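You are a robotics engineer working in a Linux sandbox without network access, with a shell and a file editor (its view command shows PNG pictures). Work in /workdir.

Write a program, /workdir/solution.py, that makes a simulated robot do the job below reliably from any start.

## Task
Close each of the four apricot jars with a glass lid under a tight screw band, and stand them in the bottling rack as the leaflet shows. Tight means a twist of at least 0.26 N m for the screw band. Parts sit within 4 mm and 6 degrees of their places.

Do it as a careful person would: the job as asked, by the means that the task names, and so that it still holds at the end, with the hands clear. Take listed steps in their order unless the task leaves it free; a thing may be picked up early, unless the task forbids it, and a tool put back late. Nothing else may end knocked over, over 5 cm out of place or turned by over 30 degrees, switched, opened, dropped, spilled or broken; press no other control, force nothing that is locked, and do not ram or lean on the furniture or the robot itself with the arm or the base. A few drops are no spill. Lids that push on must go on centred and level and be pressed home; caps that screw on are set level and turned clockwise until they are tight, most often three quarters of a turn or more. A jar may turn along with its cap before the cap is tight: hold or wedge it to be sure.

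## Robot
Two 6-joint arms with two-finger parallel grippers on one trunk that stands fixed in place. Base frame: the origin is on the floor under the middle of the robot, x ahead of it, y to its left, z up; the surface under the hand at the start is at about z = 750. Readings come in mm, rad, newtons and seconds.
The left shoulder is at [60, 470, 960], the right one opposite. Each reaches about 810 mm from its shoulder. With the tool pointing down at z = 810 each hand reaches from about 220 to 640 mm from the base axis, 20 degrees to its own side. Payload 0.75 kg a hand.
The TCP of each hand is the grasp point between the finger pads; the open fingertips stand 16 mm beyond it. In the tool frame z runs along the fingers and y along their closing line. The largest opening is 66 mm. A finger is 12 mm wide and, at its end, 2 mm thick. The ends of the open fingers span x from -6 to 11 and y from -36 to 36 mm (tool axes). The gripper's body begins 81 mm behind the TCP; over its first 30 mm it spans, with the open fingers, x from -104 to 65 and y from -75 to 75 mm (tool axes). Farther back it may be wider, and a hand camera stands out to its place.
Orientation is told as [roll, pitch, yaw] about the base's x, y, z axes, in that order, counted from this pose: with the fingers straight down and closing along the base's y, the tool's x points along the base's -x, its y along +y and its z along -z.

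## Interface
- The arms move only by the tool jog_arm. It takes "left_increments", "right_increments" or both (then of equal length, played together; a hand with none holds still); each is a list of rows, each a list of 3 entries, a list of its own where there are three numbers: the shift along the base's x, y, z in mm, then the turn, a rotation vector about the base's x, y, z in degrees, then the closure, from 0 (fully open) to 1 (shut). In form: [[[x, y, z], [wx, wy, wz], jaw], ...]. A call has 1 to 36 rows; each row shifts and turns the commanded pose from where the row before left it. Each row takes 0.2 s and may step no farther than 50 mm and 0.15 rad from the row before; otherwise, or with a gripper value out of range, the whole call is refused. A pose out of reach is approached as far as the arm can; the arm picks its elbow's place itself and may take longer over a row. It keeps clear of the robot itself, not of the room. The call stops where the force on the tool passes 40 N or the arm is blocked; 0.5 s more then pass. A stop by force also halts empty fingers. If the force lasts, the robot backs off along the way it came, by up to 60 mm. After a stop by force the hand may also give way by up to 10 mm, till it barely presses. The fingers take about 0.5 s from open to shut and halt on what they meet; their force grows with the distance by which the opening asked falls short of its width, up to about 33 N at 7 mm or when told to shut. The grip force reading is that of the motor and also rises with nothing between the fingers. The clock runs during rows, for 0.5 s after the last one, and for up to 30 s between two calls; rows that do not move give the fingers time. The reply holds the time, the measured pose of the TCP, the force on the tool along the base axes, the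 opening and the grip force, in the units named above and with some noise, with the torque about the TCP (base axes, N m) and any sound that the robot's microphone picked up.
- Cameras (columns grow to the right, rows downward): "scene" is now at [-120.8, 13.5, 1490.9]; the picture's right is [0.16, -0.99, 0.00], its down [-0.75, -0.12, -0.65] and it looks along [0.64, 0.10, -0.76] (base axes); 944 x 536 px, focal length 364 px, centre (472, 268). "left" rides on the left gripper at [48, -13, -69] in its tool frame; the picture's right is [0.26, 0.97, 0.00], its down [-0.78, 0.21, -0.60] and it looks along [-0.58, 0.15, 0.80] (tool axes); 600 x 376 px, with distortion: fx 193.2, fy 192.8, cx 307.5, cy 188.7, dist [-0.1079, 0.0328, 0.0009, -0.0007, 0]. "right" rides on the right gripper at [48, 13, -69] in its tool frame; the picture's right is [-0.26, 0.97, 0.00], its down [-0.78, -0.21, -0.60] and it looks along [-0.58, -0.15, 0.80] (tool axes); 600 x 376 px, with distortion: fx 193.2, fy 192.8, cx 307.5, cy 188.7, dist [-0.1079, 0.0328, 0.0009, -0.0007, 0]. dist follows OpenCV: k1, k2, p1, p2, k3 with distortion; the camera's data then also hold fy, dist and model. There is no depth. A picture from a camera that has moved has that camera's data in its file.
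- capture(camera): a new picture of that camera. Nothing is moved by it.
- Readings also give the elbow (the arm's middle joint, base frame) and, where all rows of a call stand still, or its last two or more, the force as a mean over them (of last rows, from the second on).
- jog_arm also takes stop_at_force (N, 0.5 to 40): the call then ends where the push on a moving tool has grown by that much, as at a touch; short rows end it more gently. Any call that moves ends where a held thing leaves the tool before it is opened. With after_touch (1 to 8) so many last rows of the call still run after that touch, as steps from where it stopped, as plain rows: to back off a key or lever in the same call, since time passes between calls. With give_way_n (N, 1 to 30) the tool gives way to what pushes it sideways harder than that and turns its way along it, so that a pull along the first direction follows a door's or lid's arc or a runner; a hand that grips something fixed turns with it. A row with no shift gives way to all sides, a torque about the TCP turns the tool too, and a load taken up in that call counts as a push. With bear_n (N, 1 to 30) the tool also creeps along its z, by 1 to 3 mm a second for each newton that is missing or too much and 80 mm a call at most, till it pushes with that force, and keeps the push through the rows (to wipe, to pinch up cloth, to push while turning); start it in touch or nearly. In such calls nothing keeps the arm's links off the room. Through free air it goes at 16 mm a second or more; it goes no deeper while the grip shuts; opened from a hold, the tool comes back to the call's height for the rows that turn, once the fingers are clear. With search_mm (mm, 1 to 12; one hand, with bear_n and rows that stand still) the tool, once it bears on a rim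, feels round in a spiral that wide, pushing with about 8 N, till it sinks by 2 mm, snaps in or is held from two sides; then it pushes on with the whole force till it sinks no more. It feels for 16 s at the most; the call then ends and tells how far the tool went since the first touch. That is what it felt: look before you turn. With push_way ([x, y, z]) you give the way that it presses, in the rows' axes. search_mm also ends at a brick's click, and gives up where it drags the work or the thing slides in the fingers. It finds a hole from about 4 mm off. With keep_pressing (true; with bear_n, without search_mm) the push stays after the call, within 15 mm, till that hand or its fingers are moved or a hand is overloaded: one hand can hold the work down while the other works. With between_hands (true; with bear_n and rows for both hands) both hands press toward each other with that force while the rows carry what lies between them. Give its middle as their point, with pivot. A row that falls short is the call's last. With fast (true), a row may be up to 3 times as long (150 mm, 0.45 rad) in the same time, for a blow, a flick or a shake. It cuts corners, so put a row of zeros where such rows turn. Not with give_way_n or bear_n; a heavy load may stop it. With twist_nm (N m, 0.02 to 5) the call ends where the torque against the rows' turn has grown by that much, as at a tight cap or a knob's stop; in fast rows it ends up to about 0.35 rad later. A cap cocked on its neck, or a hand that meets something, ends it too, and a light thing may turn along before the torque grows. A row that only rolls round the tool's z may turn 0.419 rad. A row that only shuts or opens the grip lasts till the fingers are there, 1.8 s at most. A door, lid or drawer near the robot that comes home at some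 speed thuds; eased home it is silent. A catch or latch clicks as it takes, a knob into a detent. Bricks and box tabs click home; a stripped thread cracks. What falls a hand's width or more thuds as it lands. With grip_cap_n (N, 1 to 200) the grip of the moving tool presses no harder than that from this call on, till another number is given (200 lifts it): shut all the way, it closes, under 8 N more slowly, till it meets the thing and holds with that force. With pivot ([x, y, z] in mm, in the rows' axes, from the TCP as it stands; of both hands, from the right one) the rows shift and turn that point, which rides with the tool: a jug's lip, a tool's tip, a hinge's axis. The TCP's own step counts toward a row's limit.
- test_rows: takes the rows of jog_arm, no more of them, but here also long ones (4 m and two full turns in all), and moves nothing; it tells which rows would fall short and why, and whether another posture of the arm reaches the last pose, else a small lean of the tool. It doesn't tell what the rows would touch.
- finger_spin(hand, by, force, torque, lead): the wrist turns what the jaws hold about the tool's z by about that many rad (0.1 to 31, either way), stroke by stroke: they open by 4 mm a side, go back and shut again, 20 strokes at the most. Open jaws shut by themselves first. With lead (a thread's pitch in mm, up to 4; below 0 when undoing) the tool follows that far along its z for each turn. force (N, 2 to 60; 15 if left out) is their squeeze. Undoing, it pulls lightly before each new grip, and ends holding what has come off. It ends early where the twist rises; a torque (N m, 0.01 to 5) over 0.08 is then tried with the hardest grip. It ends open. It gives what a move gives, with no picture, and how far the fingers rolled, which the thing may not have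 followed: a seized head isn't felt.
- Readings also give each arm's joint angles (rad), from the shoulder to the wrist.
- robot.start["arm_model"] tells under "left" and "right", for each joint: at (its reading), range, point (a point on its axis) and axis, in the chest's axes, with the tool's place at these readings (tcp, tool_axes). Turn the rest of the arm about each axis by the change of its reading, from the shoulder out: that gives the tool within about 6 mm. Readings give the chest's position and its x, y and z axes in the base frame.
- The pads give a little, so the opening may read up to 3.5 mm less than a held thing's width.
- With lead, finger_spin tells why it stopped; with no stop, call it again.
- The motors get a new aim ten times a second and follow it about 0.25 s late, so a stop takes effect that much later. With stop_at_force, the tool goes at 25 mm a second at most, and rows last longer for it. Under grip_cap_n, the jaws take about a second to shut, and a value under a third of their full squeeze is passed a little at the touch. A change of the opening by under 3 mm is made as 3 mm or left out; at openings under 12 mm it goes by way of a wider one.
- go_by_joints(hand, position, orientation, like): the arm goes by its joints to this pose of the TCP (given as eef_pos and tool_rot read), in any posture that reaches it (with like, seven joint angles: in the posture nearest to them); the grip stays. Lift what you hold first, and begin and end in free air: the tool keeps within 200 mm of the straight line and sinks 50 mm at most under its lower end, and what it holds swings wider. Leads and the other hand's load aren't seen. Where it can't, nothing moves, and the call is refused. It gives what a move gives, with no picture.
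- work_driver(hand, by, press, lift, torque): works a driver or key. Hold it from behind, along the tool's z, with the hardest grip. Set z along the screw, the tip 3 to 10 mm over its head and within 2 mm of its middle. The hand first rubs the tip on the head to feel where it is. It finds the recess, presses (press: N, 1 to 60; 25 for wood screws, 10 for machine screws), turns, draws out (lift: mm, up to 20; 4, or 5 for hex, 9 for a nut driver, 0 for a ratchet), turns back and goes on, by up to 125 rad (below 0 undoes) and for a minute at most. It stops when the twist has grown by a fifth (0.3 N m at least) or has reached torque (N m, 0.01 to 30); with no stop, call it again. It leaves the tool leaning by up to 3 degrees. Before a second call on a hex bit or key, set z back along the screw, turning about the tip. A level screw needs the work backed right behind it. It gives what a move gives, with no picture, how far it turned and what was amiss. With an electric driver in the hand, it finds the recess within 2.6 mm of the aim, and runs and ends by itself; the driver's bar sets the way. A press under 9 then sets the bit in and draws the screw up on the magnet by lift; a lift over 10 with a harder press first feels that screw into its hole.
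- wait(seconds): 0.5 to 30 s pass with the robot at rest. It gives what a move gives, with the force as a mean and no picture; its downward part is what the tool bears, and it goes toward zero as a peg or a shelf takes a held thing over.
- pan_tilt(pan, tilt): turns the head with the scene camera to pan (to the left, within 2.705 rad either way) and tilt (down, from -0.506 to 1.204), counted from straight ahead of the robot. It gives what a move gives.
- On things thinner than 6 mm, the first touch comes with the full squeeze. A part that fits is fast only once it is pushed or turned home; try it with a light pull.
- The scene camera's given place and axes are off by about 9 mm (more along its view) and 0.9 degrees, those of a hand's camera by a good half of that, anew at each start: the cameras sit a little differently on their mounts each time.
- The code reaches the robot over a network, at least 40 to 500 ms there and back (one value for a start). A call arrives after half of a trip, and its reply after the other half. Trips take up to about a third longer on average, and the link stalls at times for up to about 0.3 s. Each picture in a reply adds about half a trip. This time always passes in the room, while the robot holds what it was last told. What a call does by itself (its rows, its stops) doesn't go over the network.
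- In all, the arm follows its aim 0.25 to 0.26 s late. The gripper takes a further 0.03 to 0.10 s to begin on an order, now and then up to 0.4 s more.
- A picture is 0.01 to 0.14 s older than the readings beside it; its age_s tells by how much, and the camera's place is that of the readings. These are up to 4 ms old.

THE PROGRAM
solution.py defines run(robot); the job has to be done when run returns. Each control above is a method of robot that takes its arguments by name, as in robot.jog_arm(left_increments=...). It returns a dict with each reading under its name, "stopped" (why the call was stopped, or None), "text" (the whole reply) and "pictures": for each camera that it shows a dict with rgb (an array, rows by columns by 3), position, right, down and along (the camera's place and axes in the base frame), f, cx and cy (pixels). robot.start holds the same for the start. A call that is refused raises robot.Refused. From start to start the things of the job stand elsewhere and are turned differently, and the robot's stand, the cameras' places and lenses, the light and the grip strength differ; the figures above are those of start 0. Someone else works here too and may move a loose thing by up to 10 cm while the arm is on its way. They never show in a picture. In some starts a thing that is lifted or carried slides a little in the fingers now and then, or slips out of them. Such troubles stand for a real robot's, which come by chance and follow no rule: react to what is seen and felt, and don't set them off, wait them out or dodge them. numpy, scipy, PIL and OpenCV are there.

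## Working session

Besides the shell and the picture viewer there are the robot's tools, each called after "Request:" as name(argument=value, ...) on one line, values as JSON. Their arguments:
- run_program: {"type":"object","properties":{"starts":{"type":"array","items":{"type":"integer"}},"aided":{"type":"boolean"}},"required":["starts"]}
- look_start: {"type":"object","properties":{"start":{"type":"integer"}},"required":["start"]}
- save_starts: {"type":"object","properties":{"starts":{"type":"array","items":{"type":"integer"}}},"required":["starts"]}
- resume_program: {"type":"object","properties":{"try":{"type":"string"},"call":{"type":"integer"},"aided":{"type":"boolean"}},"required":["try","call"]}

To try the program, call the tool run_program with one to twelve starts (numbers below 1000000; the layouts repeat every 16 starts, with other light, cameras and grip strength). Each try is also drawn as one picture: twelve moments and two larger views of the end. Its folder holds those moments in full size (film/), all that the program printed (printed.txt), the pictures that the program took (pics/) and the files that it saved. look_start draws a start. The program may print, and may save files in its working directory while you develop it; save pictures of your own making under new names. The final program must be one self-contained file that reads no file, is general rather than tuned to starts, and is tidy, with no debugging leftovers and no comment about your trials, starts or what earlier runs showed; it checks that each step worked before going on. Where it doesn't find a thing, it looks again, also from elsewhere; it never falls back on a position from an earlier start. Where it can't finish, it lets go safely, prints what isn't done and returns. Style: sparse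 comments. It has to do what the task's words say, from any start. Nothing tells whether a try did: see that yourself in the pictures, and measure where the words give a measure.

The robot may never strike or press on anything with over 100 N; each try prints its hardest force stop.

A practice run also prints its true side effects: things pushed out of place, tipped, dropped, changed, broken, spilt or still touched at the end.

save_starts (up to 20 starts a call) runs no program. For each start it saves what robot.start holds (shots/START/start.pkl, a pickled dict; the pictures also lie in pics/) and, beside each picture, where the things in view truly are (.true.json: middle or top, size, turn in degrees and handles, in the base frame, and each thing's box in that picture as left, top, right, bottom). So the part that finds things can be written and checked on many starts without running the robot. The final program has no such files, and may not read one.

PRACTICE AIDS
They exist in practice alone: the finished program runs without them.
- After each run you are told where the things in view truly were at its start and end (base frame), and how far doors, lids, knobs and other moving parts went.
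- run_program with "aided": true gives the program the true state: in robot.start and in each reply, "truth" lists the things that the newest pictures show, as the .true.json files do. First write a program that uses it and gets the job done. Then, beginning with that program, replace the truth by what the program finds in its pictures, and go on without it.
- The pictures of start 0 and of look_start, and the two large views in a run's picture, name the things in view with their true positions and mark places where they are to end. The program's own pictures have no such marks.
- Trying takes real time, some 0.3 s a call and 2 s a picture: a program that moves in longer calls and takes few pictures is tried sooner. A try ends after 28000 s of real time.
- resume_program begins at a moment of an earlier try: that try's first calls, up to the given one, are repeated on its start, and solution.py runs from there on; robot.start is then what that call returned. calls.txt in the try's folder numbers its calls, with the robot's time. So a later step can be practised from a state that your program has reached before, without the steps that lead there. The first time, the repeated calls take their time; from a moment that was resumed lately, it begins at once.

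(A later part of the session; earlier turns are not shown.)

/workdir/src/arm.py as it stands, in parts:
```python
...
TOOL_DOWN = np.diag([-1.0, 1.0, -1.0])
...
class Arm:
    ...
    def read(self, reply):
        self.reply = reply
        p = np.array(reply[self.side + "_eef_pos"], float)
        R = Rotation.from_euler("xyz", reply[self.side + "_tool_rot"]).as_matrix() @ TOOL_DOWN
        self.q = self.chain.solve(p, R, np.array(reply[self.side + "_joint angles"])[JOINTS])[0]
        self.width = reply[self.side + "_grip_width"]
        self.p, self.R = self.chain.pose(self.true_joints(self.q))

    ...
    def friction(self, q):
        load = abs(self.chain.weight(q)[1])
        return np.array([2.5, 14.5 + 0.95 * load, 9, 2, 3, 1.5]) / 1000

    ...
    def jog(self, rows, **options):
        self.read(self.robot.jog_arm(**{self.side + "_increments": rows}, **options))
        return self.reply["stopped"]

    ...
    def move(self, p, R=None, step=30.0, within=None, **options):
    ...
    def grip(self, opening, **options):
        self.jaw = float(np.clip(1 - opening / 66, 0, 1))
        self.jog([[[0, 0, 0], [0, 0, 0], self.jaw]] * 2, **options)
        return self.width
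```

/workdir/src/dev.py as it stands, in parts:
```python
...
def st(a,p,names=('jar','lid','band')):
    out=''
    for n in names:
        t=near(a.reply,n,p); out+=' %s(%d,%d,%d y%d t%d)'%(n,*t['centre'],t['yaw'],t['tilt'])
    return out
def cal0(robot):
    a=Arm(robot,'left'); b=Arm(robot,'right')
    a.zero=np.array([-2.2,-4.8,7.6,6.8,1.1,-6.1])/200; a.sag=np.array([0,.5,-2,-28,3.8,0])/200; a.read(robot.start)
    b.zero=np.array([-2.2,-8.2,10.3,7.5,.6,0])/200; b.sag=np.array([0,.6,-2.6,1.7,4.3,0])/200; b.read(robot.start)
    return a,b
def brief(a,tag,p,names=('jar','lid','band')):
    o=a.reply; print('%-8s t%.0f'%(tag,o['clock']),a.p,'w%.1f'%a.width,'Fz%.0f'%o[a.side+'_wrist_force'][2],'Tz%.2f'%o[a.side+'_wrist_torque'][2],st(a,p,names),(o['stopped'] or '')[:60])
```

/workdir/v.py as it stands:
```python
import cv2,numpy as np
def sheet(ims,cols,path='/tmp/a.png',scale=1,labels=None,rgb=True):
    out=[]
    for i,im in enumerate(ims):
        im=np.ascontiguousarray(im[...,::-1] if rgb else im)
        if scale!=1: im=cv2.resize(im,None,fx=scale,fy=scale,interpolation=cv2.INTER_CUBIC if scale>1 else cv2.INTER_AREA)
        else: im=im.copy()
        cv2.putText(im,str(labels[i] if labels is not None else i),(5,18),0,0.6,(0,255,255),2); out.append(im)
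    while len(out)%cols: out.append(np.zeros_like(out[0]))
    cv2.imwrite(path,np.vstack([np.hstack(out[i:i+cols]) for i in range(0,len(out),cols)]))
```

View /tmp/a.png

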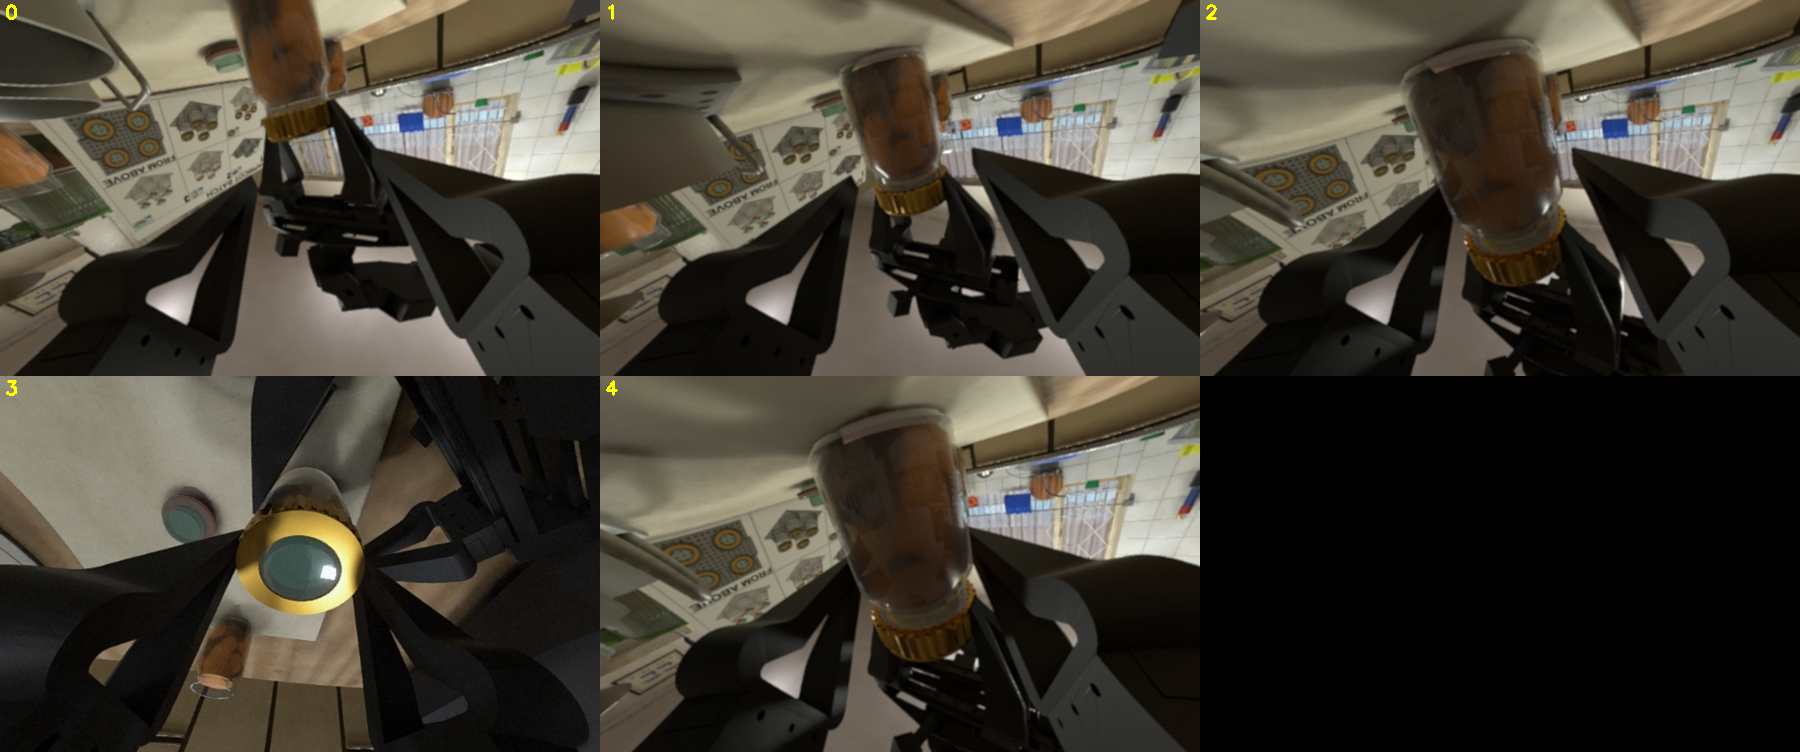

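View /workdir/runs/011_start0/film.png

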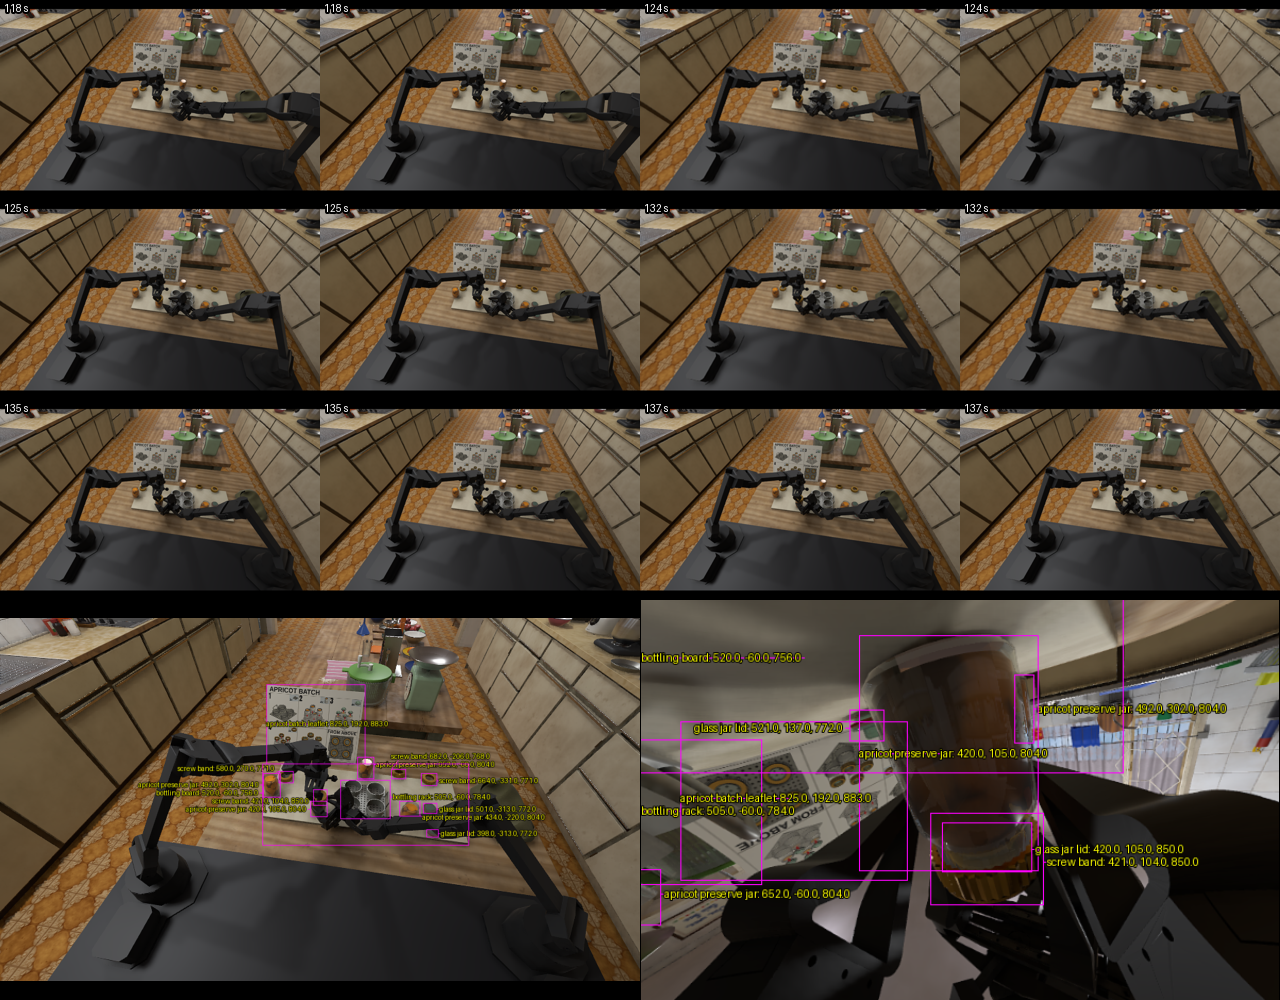

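```bash
cd /workdir; tail -n 5 runs/011_start0/calls.txt; cat > p8.py <<'EOF'
def extra(o): return [l[:200] for l in o['text'].split('\n') if not any(l.startswith(k) for k in ('clock','left_','right_','chest','head','left joints','right joints'))]
def run(robot):
    a,b=cal0(robot); J=np.array([420,106,846.]); a.jaw=1; b.jaw=1; a.slack=a.friction(a.q)*[0,1,0,0,0,0]
    robot.capture(camera='left')
    def roll(deg,n=1,**k):
        z=Rotation.from_euler('xyz',a.reply['left_tool_rot']).as_matrix()@TOOL_DOWN[:,2]
        a.jog([[[0,0,0],(z*deg).tolist(),a.jaw]]*n,**k)
    def say(t):
        b.read(a.reply); brief(a,t,J); print('           b',b.p,'Tz %.2f'%a.reply['right_wrist_torque'][2],'q',np.degrees(a.q[5]),extra(a.reply))
    a.jog([[[0,0,-3],[0,0,0],1]]); say('press')
    tot=0
    for stroke in range(7):
        for k in range(4):
            roll(15,2); tot+=30; say('turn%d'%tot)
            if abs(a.reply['left_wrist_torque'][2])>0.6: break
        else:
            a.grip(66); roll(-20,6); say('back'); a.grip(0); say('grip'); continue
        break
    robot.capture(camera='left');robot.capture(camera='right')
    a.grip(66); say('open')
    a.grip(0); roll(5,1); say('again'); roll(5,1); say('again')
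EOF
cat src/arm.py src/dev.py p8.py > solution.py
```

```text
112 135.0 s capture
113 136.4 s jog_arm
114 136.7 s capture
115 137.1 s test_rows
116 137.3 s test_rows
```

Request:
resume_program(try="011_start0", call=113, aided=true)

```text
start 0: the program ran to its end; ended at 220 s after 57 calls; force stops 0; side effects: ww bottling jar3 is still touched; picture: runs/012_start0/film.png
truly, at the start (base frame, mm): apricot preserve jar middle [492.0, 302.0, 804.0], turned -167.0 degrees; glass jar lid middle [521.0, 137.0, 772.0], turned 156.0 degrees; apricot preserve jar middle [652.0, -60.0, 804.0], turned 72.0 degrees; glass jar lid middle [398.0, -313.0, 772.0], turned -3.0 degrees; apricot preserve jar middle [420.0, 106.0, 804.0], turned -159.0 degrees; glass jar lid middle [441.0, 184.0, 772.0], turned -3.0 degrees; apricot preserve jar middle [434.0, -220.0, 804.0], turned 111.0 degrees; glass jar lid middle [501.0, -313.0, 772.0], turned 86.0 degrees; screw band middle [580.0, 270.0, 771.0], turned -90.0 degrees; screw band middle [682.0, -206.0, 768.0], turned 56.0 degrees; screw band middle [381.0, 272.0, 771.0], turned -125.0 degrees; screw band middle [664.0, -331.0, 771.0], turned -120.0 degrees; bottling rack middle [505.0, -60.0, 784.0], turned -90.0 degrees; bottling board middle [520.0, -60.0, 756.0], turned -90.0 degrees; khaki shorts middle [541.0, -574.0, 783.0], its own corners (two of the hem, then the upper outer ends) [[551.0, -528.0, 751.0], [422.0, -537.0, 751.0], [423.0, -641.0, 756.0], [571.0, -667.0, 752.0]], the middle of its top edge [465.0, -594.0, 751.0], 18% lying open
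truly, at the end (base frame, mm): apricot preserve jar middle [492.0, 302.0, 804.0], turned -167.0 degrees; glass jar lid middle [521.0, 137.0, 772.0], turned 156.0 degrees; apricot preserve jar middle [652.0, -60.0, 804.0], turned 72.0 degrees; glass jar lid middle [398.0, -313.0, 772.0], turned -3.0 degrees; apricot preserve jar middle [433.0, 86.0, 808.0], turned -178.0 degrees; glass jar lid middle [457.0, 115.0, 835.0], turned -28.0 degrees; apricot preserve jar middle [434.0, -220.0, 804.0], turned 111.0 degrees; glass jar lid middle [501.0, -313.0, 772.0], turned 86.0 degrees; screw band middle [580.0, 270.0, 771.0], turned -90.0 degrees; screw band middle [682.0, -206.0, 768.0], turned 56.0 degrees; screw band middle [453.0, 111.0, 832.0], turned 172.0 degrees; screw band middle [664.0, -331.0, 771.0], turned -120.0 degrees; bottling rack middle [505.0, -60.0, 784.0], turned -90.0 degrees; bottling board middle [520.0, -60.0, 756.0], turned -90.0 degrees; apricot batch leaflet middle [825.0, 192.0, 883.0], turned -89.0 degrees
y-172 t41) lid(453,113,844 y-26 t41) band(450,110,841 y-154 t41) 
           b [439.   89.1 821.6] Tz 0.02 q 40.14120548058119 []
turn720  t196 [411.6  92.9 869.3] w0.0 Fz0 Tz0.01  jar(433,90,810 y-172 t41) lid(453,113,844 y-26 t41) band(450,110,841 y-154 t41) 
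           b [438.7  89.2 821.6] Tz 0.05 q 10.109621791553979 []
back     t201 [406.8  87.2 870.6] w65.8 Fz2 Tz-0.33  jar(430,90,811 y-174 t48) lid(452,117,841 y-27 t48) band(449,113,838 y-179 t48) 
           b [436.8  90.4 821. ] Tz 0.20 q 128.22266505273123 []
grip     t202 [409.3  90.3 869.5] w0.0 Fz1 Tz-0.01  jar(431,89,811 y-174 t48) lid(453,116,841 y-27 t48) band(450,113,837 y-180 t48) 
           b [437.8  89.6 820.7] Tz -0.04 q 129.8926726625011 []
turn750  t204 [410.   90.9 868.4] w0.0 Fz1 Tz-0.02  jar(431,89,810 y-174 t48) lid(453,116,840 y-27 t48) band(450,112,837 y-180 t48) 
           b [437.8  89.5 820.5] Tz 0.06 q 100.44815832453385 []
turn780  t205 [410.   91.2 868. ] w0.0 Fz2 Tz-0.03  jar(431,89,810 y-175 t48) lid(454,116,840 y-27 t48) band(450,112,837 y-180 t48) 
           b [437.8  89.4 820.3] Tz 0.06 q 70.13705063403106 []
turn810  t206 [409.8  91.8 868.7] w0.0 Fz-0 Tz0.00  jar(431,89,810 y-175 t48) lid(453,116,840 y-27 t48) band(450,112,837 y-180 t48) 
           b [437.5  89.5 820.1] Tz 0.01 q 39.858245860836846 []
turn840  t207 [410.6  92.3 868.8] w0.0 Fz-1 Tz0.00  jar(431,89,810 y-175 t48) lid(453,116,840 y-27 t48) band(450,112,837 y-180 t48) 
           b [437.3  89.5 820. ] Tz 0.03 q 9.828447227189832 []
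back     t212 [408.7  88.2 870.5] w65.8 Fz-1 Tz-0.12  jar(430,89,810 y-177 t53) lid(454,118,837 y-28 t53) band(450,114,834 y174 t53) 
           b [436.9  89.6 819.6] Tz 0.00 q 128.73116394393028 []
grip     t213 [409.9  90.3 868.8] w0.0 Fz-1 Tz0.01  jar(431,88,810 y-177 t53) lid(454,118,837 y-28 t53) band(451,114,834 y173 t53) 
           b [437.3  89.2 819.5] Tz 0.01 q 129.7467927094515 []
open     t216 [407.9  88.6 869.2] w65.5 Fz1 Tz0.00  jar(435,85,808 y-178 t54) lid(459,114,835 y-28 t54) band(455,110,832 y172 t54) 
           b [441.3  85.7 817.1] Tz 0.00 q 129.58607639817401 []
again    t219 [410.5  90.5 869.1] w0.0 Fz2 Tz-0.01  jar(433,86,808 y-178 t54) lid(457,115,835 y-28 t54) band(453,111,832 y172 t54) 
           b [439.3  87.1 817.4] Tz 0.01 q 125.24527564977342 []
again    t220 [410.6  90.3 869. ] w0.0 Fz1 Tz0.03  jar(433,86,808 y-178 t54) lid(457,115,835 y-28 t54) band(453,111,832 y172 t54) 
           b [439.3  87.2 817.4] Tz -0.01 q 120.09987063304231 []
```

```bash
cd /workdir; head -50 runs/012_start0/printed.txt | paste - - | sed 's/  */ /g' | cut -c1-230
```

```text
press t138 [421. 106.9 857.9] w55.7 Fz11 Tz-0.02 jar(420,105,804 y-157 t0) lid(420,105,850 y-10 t0) band(421,104,850 y-10 t0) 	 b [422.1 99.1 818. ] Tz 0.03 q 131.5419346473673 []
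turn30 t139 [421.3 107. 857.6] w55.7 Fz6 Tz0.03 jar(420,105,804 y-156 t0) lid(420,105,850 y-9 t0) band(420,105,850 y-39 t0) 	 b [421.2 99.7 818.1] Tz -0.13 q 101.88756127215038 []
turn60 t140 [421.5 106.2 857. ] w55.7 Fz4 Tz0.01 jar(419,105,804 y-156 t0) lid(419,106,850 y-9 t0) band(419,105,849 y-69 t0) 	 b [420.3 100.4 818. ] Tz 0.01 q 71.57576117690597 []
turn90 t141 [420.7 105.3 856.7] w55.7 Fz4 Tz0.07 jar(418,106,804 y-156 t0) lid(418,107,850 y-9 t0) band(418,106,849 y-99 t0) 	 b [419.6 101. 818.1] Tz -0.10 q 41.406049678489914 []
turn120 t142 [419.8 104.1 856.3] w55.7 Fz4 Tz0.09 jar(417,106,804 y-156 t0) lid(417,107,850 y-9 t0) band(418,106,849 y-129 t0) 	 b [418.9 101.2 818.3] Tz -0.10 q 11.356333775888029 []
back t147 [419.3 107.1 851.9] w66.1 Fz0 Tz-0.06 jar(415,108,805 y-156 t1) lid(414,109,851 y-9 t1) band(415,108,849 y-118 t1) 	 b [416.3 103. 818.6] Tz 0.04 q 129.71551176482913 []
grip t148 [418.1 105. 852. ] w55.2 Fz3 Tz-0.03 jar(418,106,805 y-156 t1) lid(419,106,851 y-10 t1) band(418,106,850 y-118 t1) 	 b [419.6 101. 818.8] Tz 0.02 q 130.11335996353415 []
turn150 t150 [418.4 104.6 852. ] w54.9 Fz3 Tz0.02 jar(419,106,805 y-156 t1) lid(420,106,851 y-10 t1) band(419,106,849 y-147 t1) 	 b [420.7 100.8 818.9] Tz -0.11 q 100.76804835542306 []
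turn180 t151 [418.2 104.6 851.8] w54.9 Fz4 Tz0.02 jar(419,106,805 y-156 t0) lid(420,106,851 y-10 t0) band(419,106,849 y-177 t0) 	 b [421. 100.7 819. ] Tz -0.10 q 70.21574470314566 []
turn210 t152 [419.1 105.3 852. ] w54.9 Fz4 Tz-0.01 jar(419,105,805 y-156 t1) lid(421,106,851 y-9 t1) band(420,106,849 y154 t1) 	 b [421.1 100.6 819.1] Tz -0.02 q 39.68241828592244 []
turn240 t153 [419. 106.1 851.6] w54.9 Fz1 Tz0.03 jar(418,105,806 y-156 t3) lid(421,107,852 y-9 t3) band(420,107,849 y124 t3) 	 b [420.6 100.9 819.3] Tz -0.06 q 9.121400521853456 []
back t157 [420.4 107.5 851.7] w66.1 Fz-0 Tz-0.07 jar(414,108,806 y-155 t3) lid(415,111,852 y-9 t3) band(415,110,849 y127 t3) 	 b [416.2 103.6 820. ] Tz 0.02 q 128.52799995495045 []
grip t159 [418.3 105.2 851.9] w54.0 Fz5 Tz-0.08 jar(417,106,806 y-156 t3) lid(420,108,852 y-9 t3) band(419,108,850 y129 t3) 	 b [419.2 101.4 819.9] Tz 0.04 q 129.3774880874353 []
turn270 t160 [418.5 104.9 851.7] w54.0 Fz1 Tz0.03 jar(417,106,806 y-156 t3) lid(421,108,852 y-10 t3) band(420,107,849 y100 t3) 	 b [419.7 101.3 820. ] Tz 0.02 q 100.15890263700838 []
turn300 t161 [418.5 105.1 851.7] w54.0 Fz1 Tz0.07 jar(418,106,807 y-156 t3) lid(421,107,853 y-10 t3) band(420,107,849 y70 t3) 	 b [420.2 101.1 820.5] Tz -0.07 q 69.5762391920834 []
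turn330 t162 [418.5 105.6 851.2] w54.0 Fz2 Tz0.04 jar(419,106,807 y-156 t3) lid(421,108,853 y-9 t3) band(420,107,849 y39 t3) 	 b [420.8 101. 820.8] Tz -0.08 q 38.87866868074945 []
turn360 t163 [419.4 107.2 851. ] w54.0 Fz1 Tz0.04 jar(418,105,807 y-156 t5) lid(422,109,853 y-9 t5) band(421,108,849 y10 t5) 	 b [420.8 101.1 821. ] Tz -0.11 q 8.659598019888813 []
back t168 [420.4 107. 851.3] w66.1 Fz1 Tz-0.05 jar(413,108,808 y-155 t5) lid(416,113,854 y-9 t5) band(416,112,850 y12 t5) 	 b [415.4 104.2 821.9] Tz 0.01 q 128.69447223653978 []
grip t170 [418.8 105. 851.5] w54.3 Fz3 Tz-0.05 jar(417,106,808 y-156 t5) lid(420,110,854 y-9 t5) band(419,109,850 y12 t5) 	 b [419. 102. 822.] Tz -0.04 q 128.82727513574775 []
turn390 t171 [419.4 105.2 851.7] w54.3 Fz2 Tz0.27 jar(417,106,809 y-156 t7) lid(422,109,854 y-10 t7) band(421,109,850 y-17 t7) 	 b [419.6 101.6 822. ] Tz -0.29 q 100.29823314373301 []
turn420 t172 [421. 106.2 851.9] w54.3 Fz1 Tz0.39 jar(417,106,809 y-157 t7) lid(423,109,854 y-10 t7) band(421,108,850 y-48 t7) 	 b [420. 101.4 822.4] Tz -0.40 q 70.07243112373392 []
turn450 t173 [420.8 106. 852. ] w54.3 Fz1 Tz0.15 jar(417,107,809 y-156 t5) lid(421,109,855 y-10 t5) band(420,108,850 y-79 t5) 	 b [419.8 101.8 822.6] Tz -0.21 q 39.10947493512631 []
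turn480 t174 [419.8 106.6 851.7] w54.0 Fz0 Tz0.07 jar(417,107,809 y-156 t6) lid(421,110,855 y-10 t6) band(420,109,850 y-109 t6) 	 b [419.2 102.3 822.9] Tz -0.10 q 8.53322428162135 []
back t178 [409.4 97.8 857.5] w64.7 Fz11 Tz-1.91 jar(418,105,808 y-155 t7) lid(419,112,854 y-8 t7) band(418,110,849 y-108 t7) 	 b [419.7 101.4 821.6] Tz 1.79 q 120.94316359592608 []
grip t180 [410.3 96.2 855.5] w50.7 Fz3 Tz-0.69 jar(412,109,809 y-156 t5) lid(413,114,854 y-10 t5) band(413,113,849 y-108 t5) 	 b [414.8 104.8 822.1] Tz 0.75 q 126.18823285029877 []
```

```bash
cd /workdir; cat > p8.py <<'EOF'
def extra(o): return [l[:200] for l in o['text'].split('\n') if not any(l.startswith(k) for k in ('clock','left_','right_','chest','head','left joints','right joints'))]
def run(robot):
    a,b=cal0(robot); J=np.array([420,106,846.]); a.jaw=1; b.jaw=1; a.slack=a.friction(a.q)*[0,1,0,0,0,0]
    robot.capture(camera='left')
    def roll(deg,n=1,**k):
        z=Rotation.from_euler('xyz',a.reply['left_tool_rot']).as_matrix()@TOOL_DOWN[:,2]
        a.jog([[[0,0,0],(z*deg).tolist(),a.jaw]]*n,**k)
    def say(t):
        b.read(a.reply); o=a.reply
        print('%-8s'%t,a.p,'w%.1f'%a.width,'Fz%.0f'%o['left_wrist_force'][2],'Tz%.2f/%.2f'%(o['left_wrist_torque'][2],o['right_wrist_torque'][2]),st(a,J,('jar','band')),b.p,'q%.0f'%np.degrees(a.q[5]),extra(o) or '')
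    b.grip(66); b.jog([[[4,-2,-5],[0,0,0],0]]); b.grip(0); a.read(b.reply); say('held')
    a.grip(66); a.move(a.p+[0,0,2],within=1); a.move(a.p+[0,0,-2]); a.grip(0); say('regrip')
    tot=0
    for stroke in range(7):
        a.jog([[[0,0,-5],[0,0,0],1]])
        for k in range(6):
            roll(20,1); tot+=20
            if k in(2,5) or tot>480: say('turn%d'%tot)
            if abs(a.reply['left_wrist_torque'][2])>0.9: break
        else:
            a.jog([[[0,0,4.5],[0,0,0],1]]);a.grip(66); roll(-20,6); say('back'); a.grip(0); continue
        break
    robot.capture(camera='left');robot.capture(camera='right')
    a.grip(66); say('open')
EOF
cat src/arm.py src/dev.py p8.py > solution.py
```

```text
(no output)
```

Request:
resume_program(try="011_start0", call=113, aided=true)

```text
start 0: the program ran to its end; ended at 249 s after 88 calls; force stops 0; side effects: ww bottling jar3 is still touched; picture: runs/013_start0/film.png
truly, at the start (base frame, mm): apricot preserve jar middle [492.0, 302.0, 804.0], turned -167.0 degrees; glass jar lid middle [521.0, 137.0, 772.0], turned 156.0 degrees; apricot preserve jar middle [652.0, -60.0, 804.0], turned 72.0 degrees; glass jar lid middle [398.0, -313.0, 772.0], turned -3.0 degrees; apricot preserve jar middle [420.0, 106.0, 804.0], turned -159.0 degrees; glass jar lid middle [441.0, 184.0, 772.0], turned -3.0 degrees; apricot preserve jar middle [434.0, -220.0, 804.0], turned 111.0 degrees; glass jar lid middle [501.0, -313.0, 772.0], turned 86.0 degrees; screw band middle [580.0, 270.0, 771.0], turned -90.0 degrees; screw band middle [682.0, -206.0, 768.0], turned 56.0 degrees; screw band middle [381.0, 272.0, 771.0], turned -125.0 degrees; screw band middle [664.0, -331.0, 771.0], turned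 -120.0 degrees; bottling rack middle [505.0, -60.0, 784.0], turned -90.0 degrees; bottling board middle [520.0, -60.0, 756.0], turned -90.0 degrees; khaki shorts middle [541.0, -574.0, 783.0], its own corners (two of the hem, then the upper outer ends) [[551.0, -528.0, 751.0], [422.0, -537.0, 751.0], [423.0, -641.0, 756.0], [571.0, -667.0, 752.0]], the middle of its top edge [465.0, -594.0, 751.0], 18% lying open
truly, at the end (base frame, mm): apricot preserve jar middle [492.0, 302.0, 804.0], turned -167.0 degrees; glass jar lid middle [521.0, 137.0, 772.0], turned 156.0 degrees; apricot preserve jar middle [652.0, -60.0, 804.0], turned 72.0 degrees; glass jar lid middle [398.0, -313.0, 772.0], turned -3.0 degrees; apricot preserve jar middle [435.0, 94.0, 811.0], turned -162.0 degrees; glass jar lid middle [450.0, 115.0, 849.0], turned -14.0 degrees; apricot preserve jar middle [434.0, -220.0, 804.0], turned 111.0 degrees; glass jar lid middle [501.0, -313.0, 772.0], turned 86.0 degrees; screw band middle [580.0, 270.0, 771.0], turned -90.0 degrees; screw band middle [682.0, -206.0, 768.0], turned 56.0 degrees; screw band middle [447.0, 112.0, 844.0], turned 158.0 degrees; screw band middle [664.0, -331.0, 771.0], turned -120.0 degrees; bottling rack middle [505.0, -60.0, 784.0], turned -90.0 degrees; bottling board middle [520.0, -60.0, 756.0], turned -90.0 degrees; apricot batch leaflet middle [825.0, 192.0, 883.0], turned -89.0 degrees
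 
turn640  [413.3  95.9 851.4] w49.8 Fz8 Tz0.27/-0.32  jar(421,106,806 y-158 t5) band(424,108,846 y160 t5) [423.4 100.1 820.4] q91 
turn660  [407.5  93.5 851.9] w40.6 Fz14 Tz0.11/0.06  jar(426,103,806 y-159 t5) band(429,105,846 y159 t5) [428.5  96.9 820. ] q70 
turn680  [406.4  95.5 856.6] w7.6 Fz8 Tz0.07/-0.10  jar(436,96,807 y-159 t8) band(441,99,847 y158 t8) [438.1  90.8 820.9] q51 ['stopped in row 1 (left hand): the held thing left the tool; the commanded pose is now the measured one']
turn700  [406.9  93.8 858.2] w4.2 Fz3 Tz0.24/-0.40  jar(437,96,807 y-156 t9) band(442,98,847 y161 t9) [439.2  90.5 822.8] q44 ['stops so far: 1', 'stopped in row 1 (left hand): the arm was blocked (hand on the other arm); the commanded pose is now the measured one']
turn720  [408.4  91.9 859.7] w3.1 Fz3 Tz0.35/-0.53  jar(438,95,808 y-155 t9) band(445,96,847 y162 t9) [440.9  90.3 825.2] q36 ['stops so far: 2', 'stopped in row 1 (left hand): the arm was blocked (hand on the other arm); the commanded pose is now the measured one']
back     [397.1  84.2 872. ] w66.1 Fz1 Tz-0.04/0.11  jar(436,96,811 y-160 t24) band(445,109,847 y159 t24) [438.5  92.3 826.1] q126 ['stops so far: 3', 'stopped in row 6 (left hand): the arm was blocked (hand on the other arm); the commanded pose is now the measured one']
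turn740  [395.6  84.2 871.7] w20.7 Fz4 Tz-0.15/0.36  jar(448,88,811 y-162 t24) band(457,101,847 y157 t24) [450.5  83.9 826. ] q106 ['stops so far: 3']
turn760  [398.1  84.  872.2] w2.5 Fz-6 Tz0.38/-0.46  jar(441,92,811 y-161 t24) band(450,106,847 y158 t24) [443.9  88.6 826. ] q86 ['stops so far: 3']
turn780  [397.   83.5 872.3] w0.0 Fz-0 Tz0.02/-0.02  jar(437,95,811 y-160 t24) band(445,109,847 y159 t24) [439.4  91.6 826. ] q66 ['stops so far: 3']
turn800  [402.1  86.4 872.6] w0.0 Fz4 Tz0.45/-0.57  jar(436,96,811 y-160 t24) band(443,110,847 y159 t24) [437.7  93.1 826.2] q47 ['stops so far: 3']
turn820  [402.7  86.3 873.3] w0.0 Fz0 Tz0.03/-0.05  jar(436,96,811 y-160 t23) band(444,110,847 y159 t23) [438.3  92.4 826.2] q26 ['stops so far: 3']
turn840  [403.8  87.4 874.1] w0.0 Fz5 Tz0.21/-0.22  jar(436,96,811 y-160 t23) band(444,110,847 y159 t23) [438.   92.6 826.2] q6 ['stops so far: 3']
back     [396.9  85.1 877.4] w65.8 Fz-0 Tz0.00/0.04  jar(435,94,811 y-162 t33) band(448,112,844 y158 t33) [438.8  91.9 825.4] q124 ['stops so far: 3']
open     [397.1  84.7 877.6] w66.1 Fz-1 Tz0.02/0.03  jar(435,94,811 y-162 t33) band(447,112,844 y158 t33) [438.7  91.9 825.4] q125 ['stops so far: 3']
```

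```bash
cd /workdir; head -24 runs/013_start0/printed.txt
```

```text
held     [420.5 106.3 857.7] w55.7 Fz7 Tz-0.01/0.05  jar(420,104,804 y-156 t0) band(420,104,850 y-10 t0) [422.4  99.5 819.1] q132 
regrip   [419.3 104.6 858.2] w55.7 Fz6 Tz-0.04/-0.03  jar(420,105,806 y-156 t1) band(420,105,852 y-9 t1) [421.7 100.9 820.7] q131 
turn60   [419.9 103.7 855.8] w55.7 Fz13 Tz0.04/-0.04  jar(420,104,804 y-156 t0) band(420,104,849 y-69 t0) [422.4  99.8 819.2] q72 
turn120  [420.  103.6 854.8] w55.7 Fz10 Tz0.03/-0.04  jar(420,104,804 y-156 t0) band(420,104,849 y-130 t0) [422.5  99.8 819.3] q11 
back     [421.1 110.  853.2] w66.1 Fz1 Tz-0.05/0.03  jar(416,108,805 y-155 t1) band(416,107,850 y-119 t1) [418.3 103.1 820.1] q130 
turn180  [420.3 107.  851.6] w55.2 Fz5 Tz0.05/-0.10  jar(418,106,805 y-155 t1) band(418,106,849 y-177 t1) [420.1 101.8 819.6] q71 
turn240  [418.5 105.3 850.6] w55.2 Fz4 Tz0.06/-0.06  jar(415,107,805 y-155 t1) band(416,108,848 y124 t1) [417.8 103.1 819.5] q11 
back     [420.9 110.1 853.8] w66.1 Fz0 Tz-0.05/0.04  jar(415,108,806 y-155 t1) band(415,109,849 y125 t1) [417.1 103.8 820.3] q129 
turn300  [421.1 106.5 852.5] w54.3 Fz5 Tz0.03/-0.05  jar(418,106,805 y-155 t1) band(419,106,848 y68 t1) [420.8 101.5 819.8] q71 
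turn360  [419.9 104.9 851.6] w54.3 Fz4 Tz0.05/-0.09  jar(417,106,805 y-155 t2) band(418,107,847 y8 t2) [419.5 102.  819.7] q11 
back     [421.  108.8 853.2] w66.1 Fz0 Tz-0.04/-0.03  jar(415,108,805 y-155 t2) band(415,109,848 y10 t2) [417.3 104.1 820.6] q129 
turn420  [421.5 106.  851.4] w54.0 Fz5 Tz0.05/-0.03  jar(418,106,805 y-155 t2) band(420,106,846 y-50 t2) [421.1 101.  819.8] q71 
turn480  [420.2 105.2 851. ] w53.8 Fz6 Tz0.01/-0.07  jar(417,106,805 y-155 t3) band(419,108,846 y-110 t3) [419.8 102.3 819.9] q11 
back     [421.6 108.7 851.8] w66.1 Fz2 Tz-0.03/0.01  jar(415,107,805 y-155 t3) band(416,109,846 y-107 t3) [417.6 103.5 820.2] q129 
turn500  [422.  106.  851.4] w54.6 Fz6 Tz0.08/-0.02  jar(419,105,805 y-155 t3) band(421,106,846 y-127 t3) [422.  100.7 820. ] q110 
turn520  [422.4 105.8 851.2] w54.6 Fz2 Tz0.03/-0.10  jar(419,105,805 y-155 t3) band(421,106,846 y-147 t3) [421.8 100.8 820.1] q91 
turn540  [422.  105.4 850.7] w54.6 Fz3 Tz0.05/-0.09  jar(419,105,805 y-155 t3) band(421,106,846 y-168 t3) [421.4 101.1 820.1] q70 
turn560  [421.7 105.2 850.3] w54.3 Fz4 Tz0.13/-0.18  jar(419,105,805 y-155 t3) band(420,107,845 y172 t3) [421.3 101.2 820.1] q51 
turn580  [421.2 104.8 850.2] w55.7 Fz7 Tz0.84/-0.72  jar(419,105,805 y-156 t3) band(421,106,845 y163 t3) [421.9 100.8 820.2] q33 
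turn600  [419.4 106.  850.2] w53.8 Fz11 Tz0.76/-0.65  jar(424,102,806 y-157 t4) band(427,103,845 y161 t4) [427.3  97.3 820.3] q12 
back     [421.5 108.8 852.7] w66.1 Fz0 Tz0.01/-0.02  jar(415,108,806 y-154 t4) band(416,111,846 y164 t4) [417.2 103.7 819.8] q129 
turn620  [419.4 101.1 851. ] w54.6 Fz9 Tz0.76/-0.72  jar(419,106,806 y-156 t4) band(422,108,846 y162 t4) [421.7 100.9 820.1] q113 
turn640  [413.3  95.9 851.4] w49.8 Fz8 Tz0.27/-0.32  jar(421,106,806 y-158 t5) band(424,108,846 y160 t5) [423.4 100.1 820.4] q91 
turn660  [407.5  93.5 851.9] w40.6 Fz14 Tz0.11/0.06  jar(426,103,806 y-159 t5) band(429,105,846 y159 t5) [428.5  96.9 820. ] q70 
```

```bash
cd /workdir; python3 -c "
from v import *
import pickle
ims=[];L=[]
for s in range(0,24):
    d=pickle.load(open(f'shots/{s}/start.pkl','rb')); ims.append(d['pictures']['scene']['rgb'][170:370,250:810]); L.append(s)
sheet(ims,3,labels=L)
ims=[]
for s in range(0,12):
    d=pickle.load(open(f'shots/{s}/start.pkl','rb')); ims.append(d['pictures']['left']['rgb'])
sheet(ims,3,path='/tmp/b.png')
"
```

```text
(no output)
```

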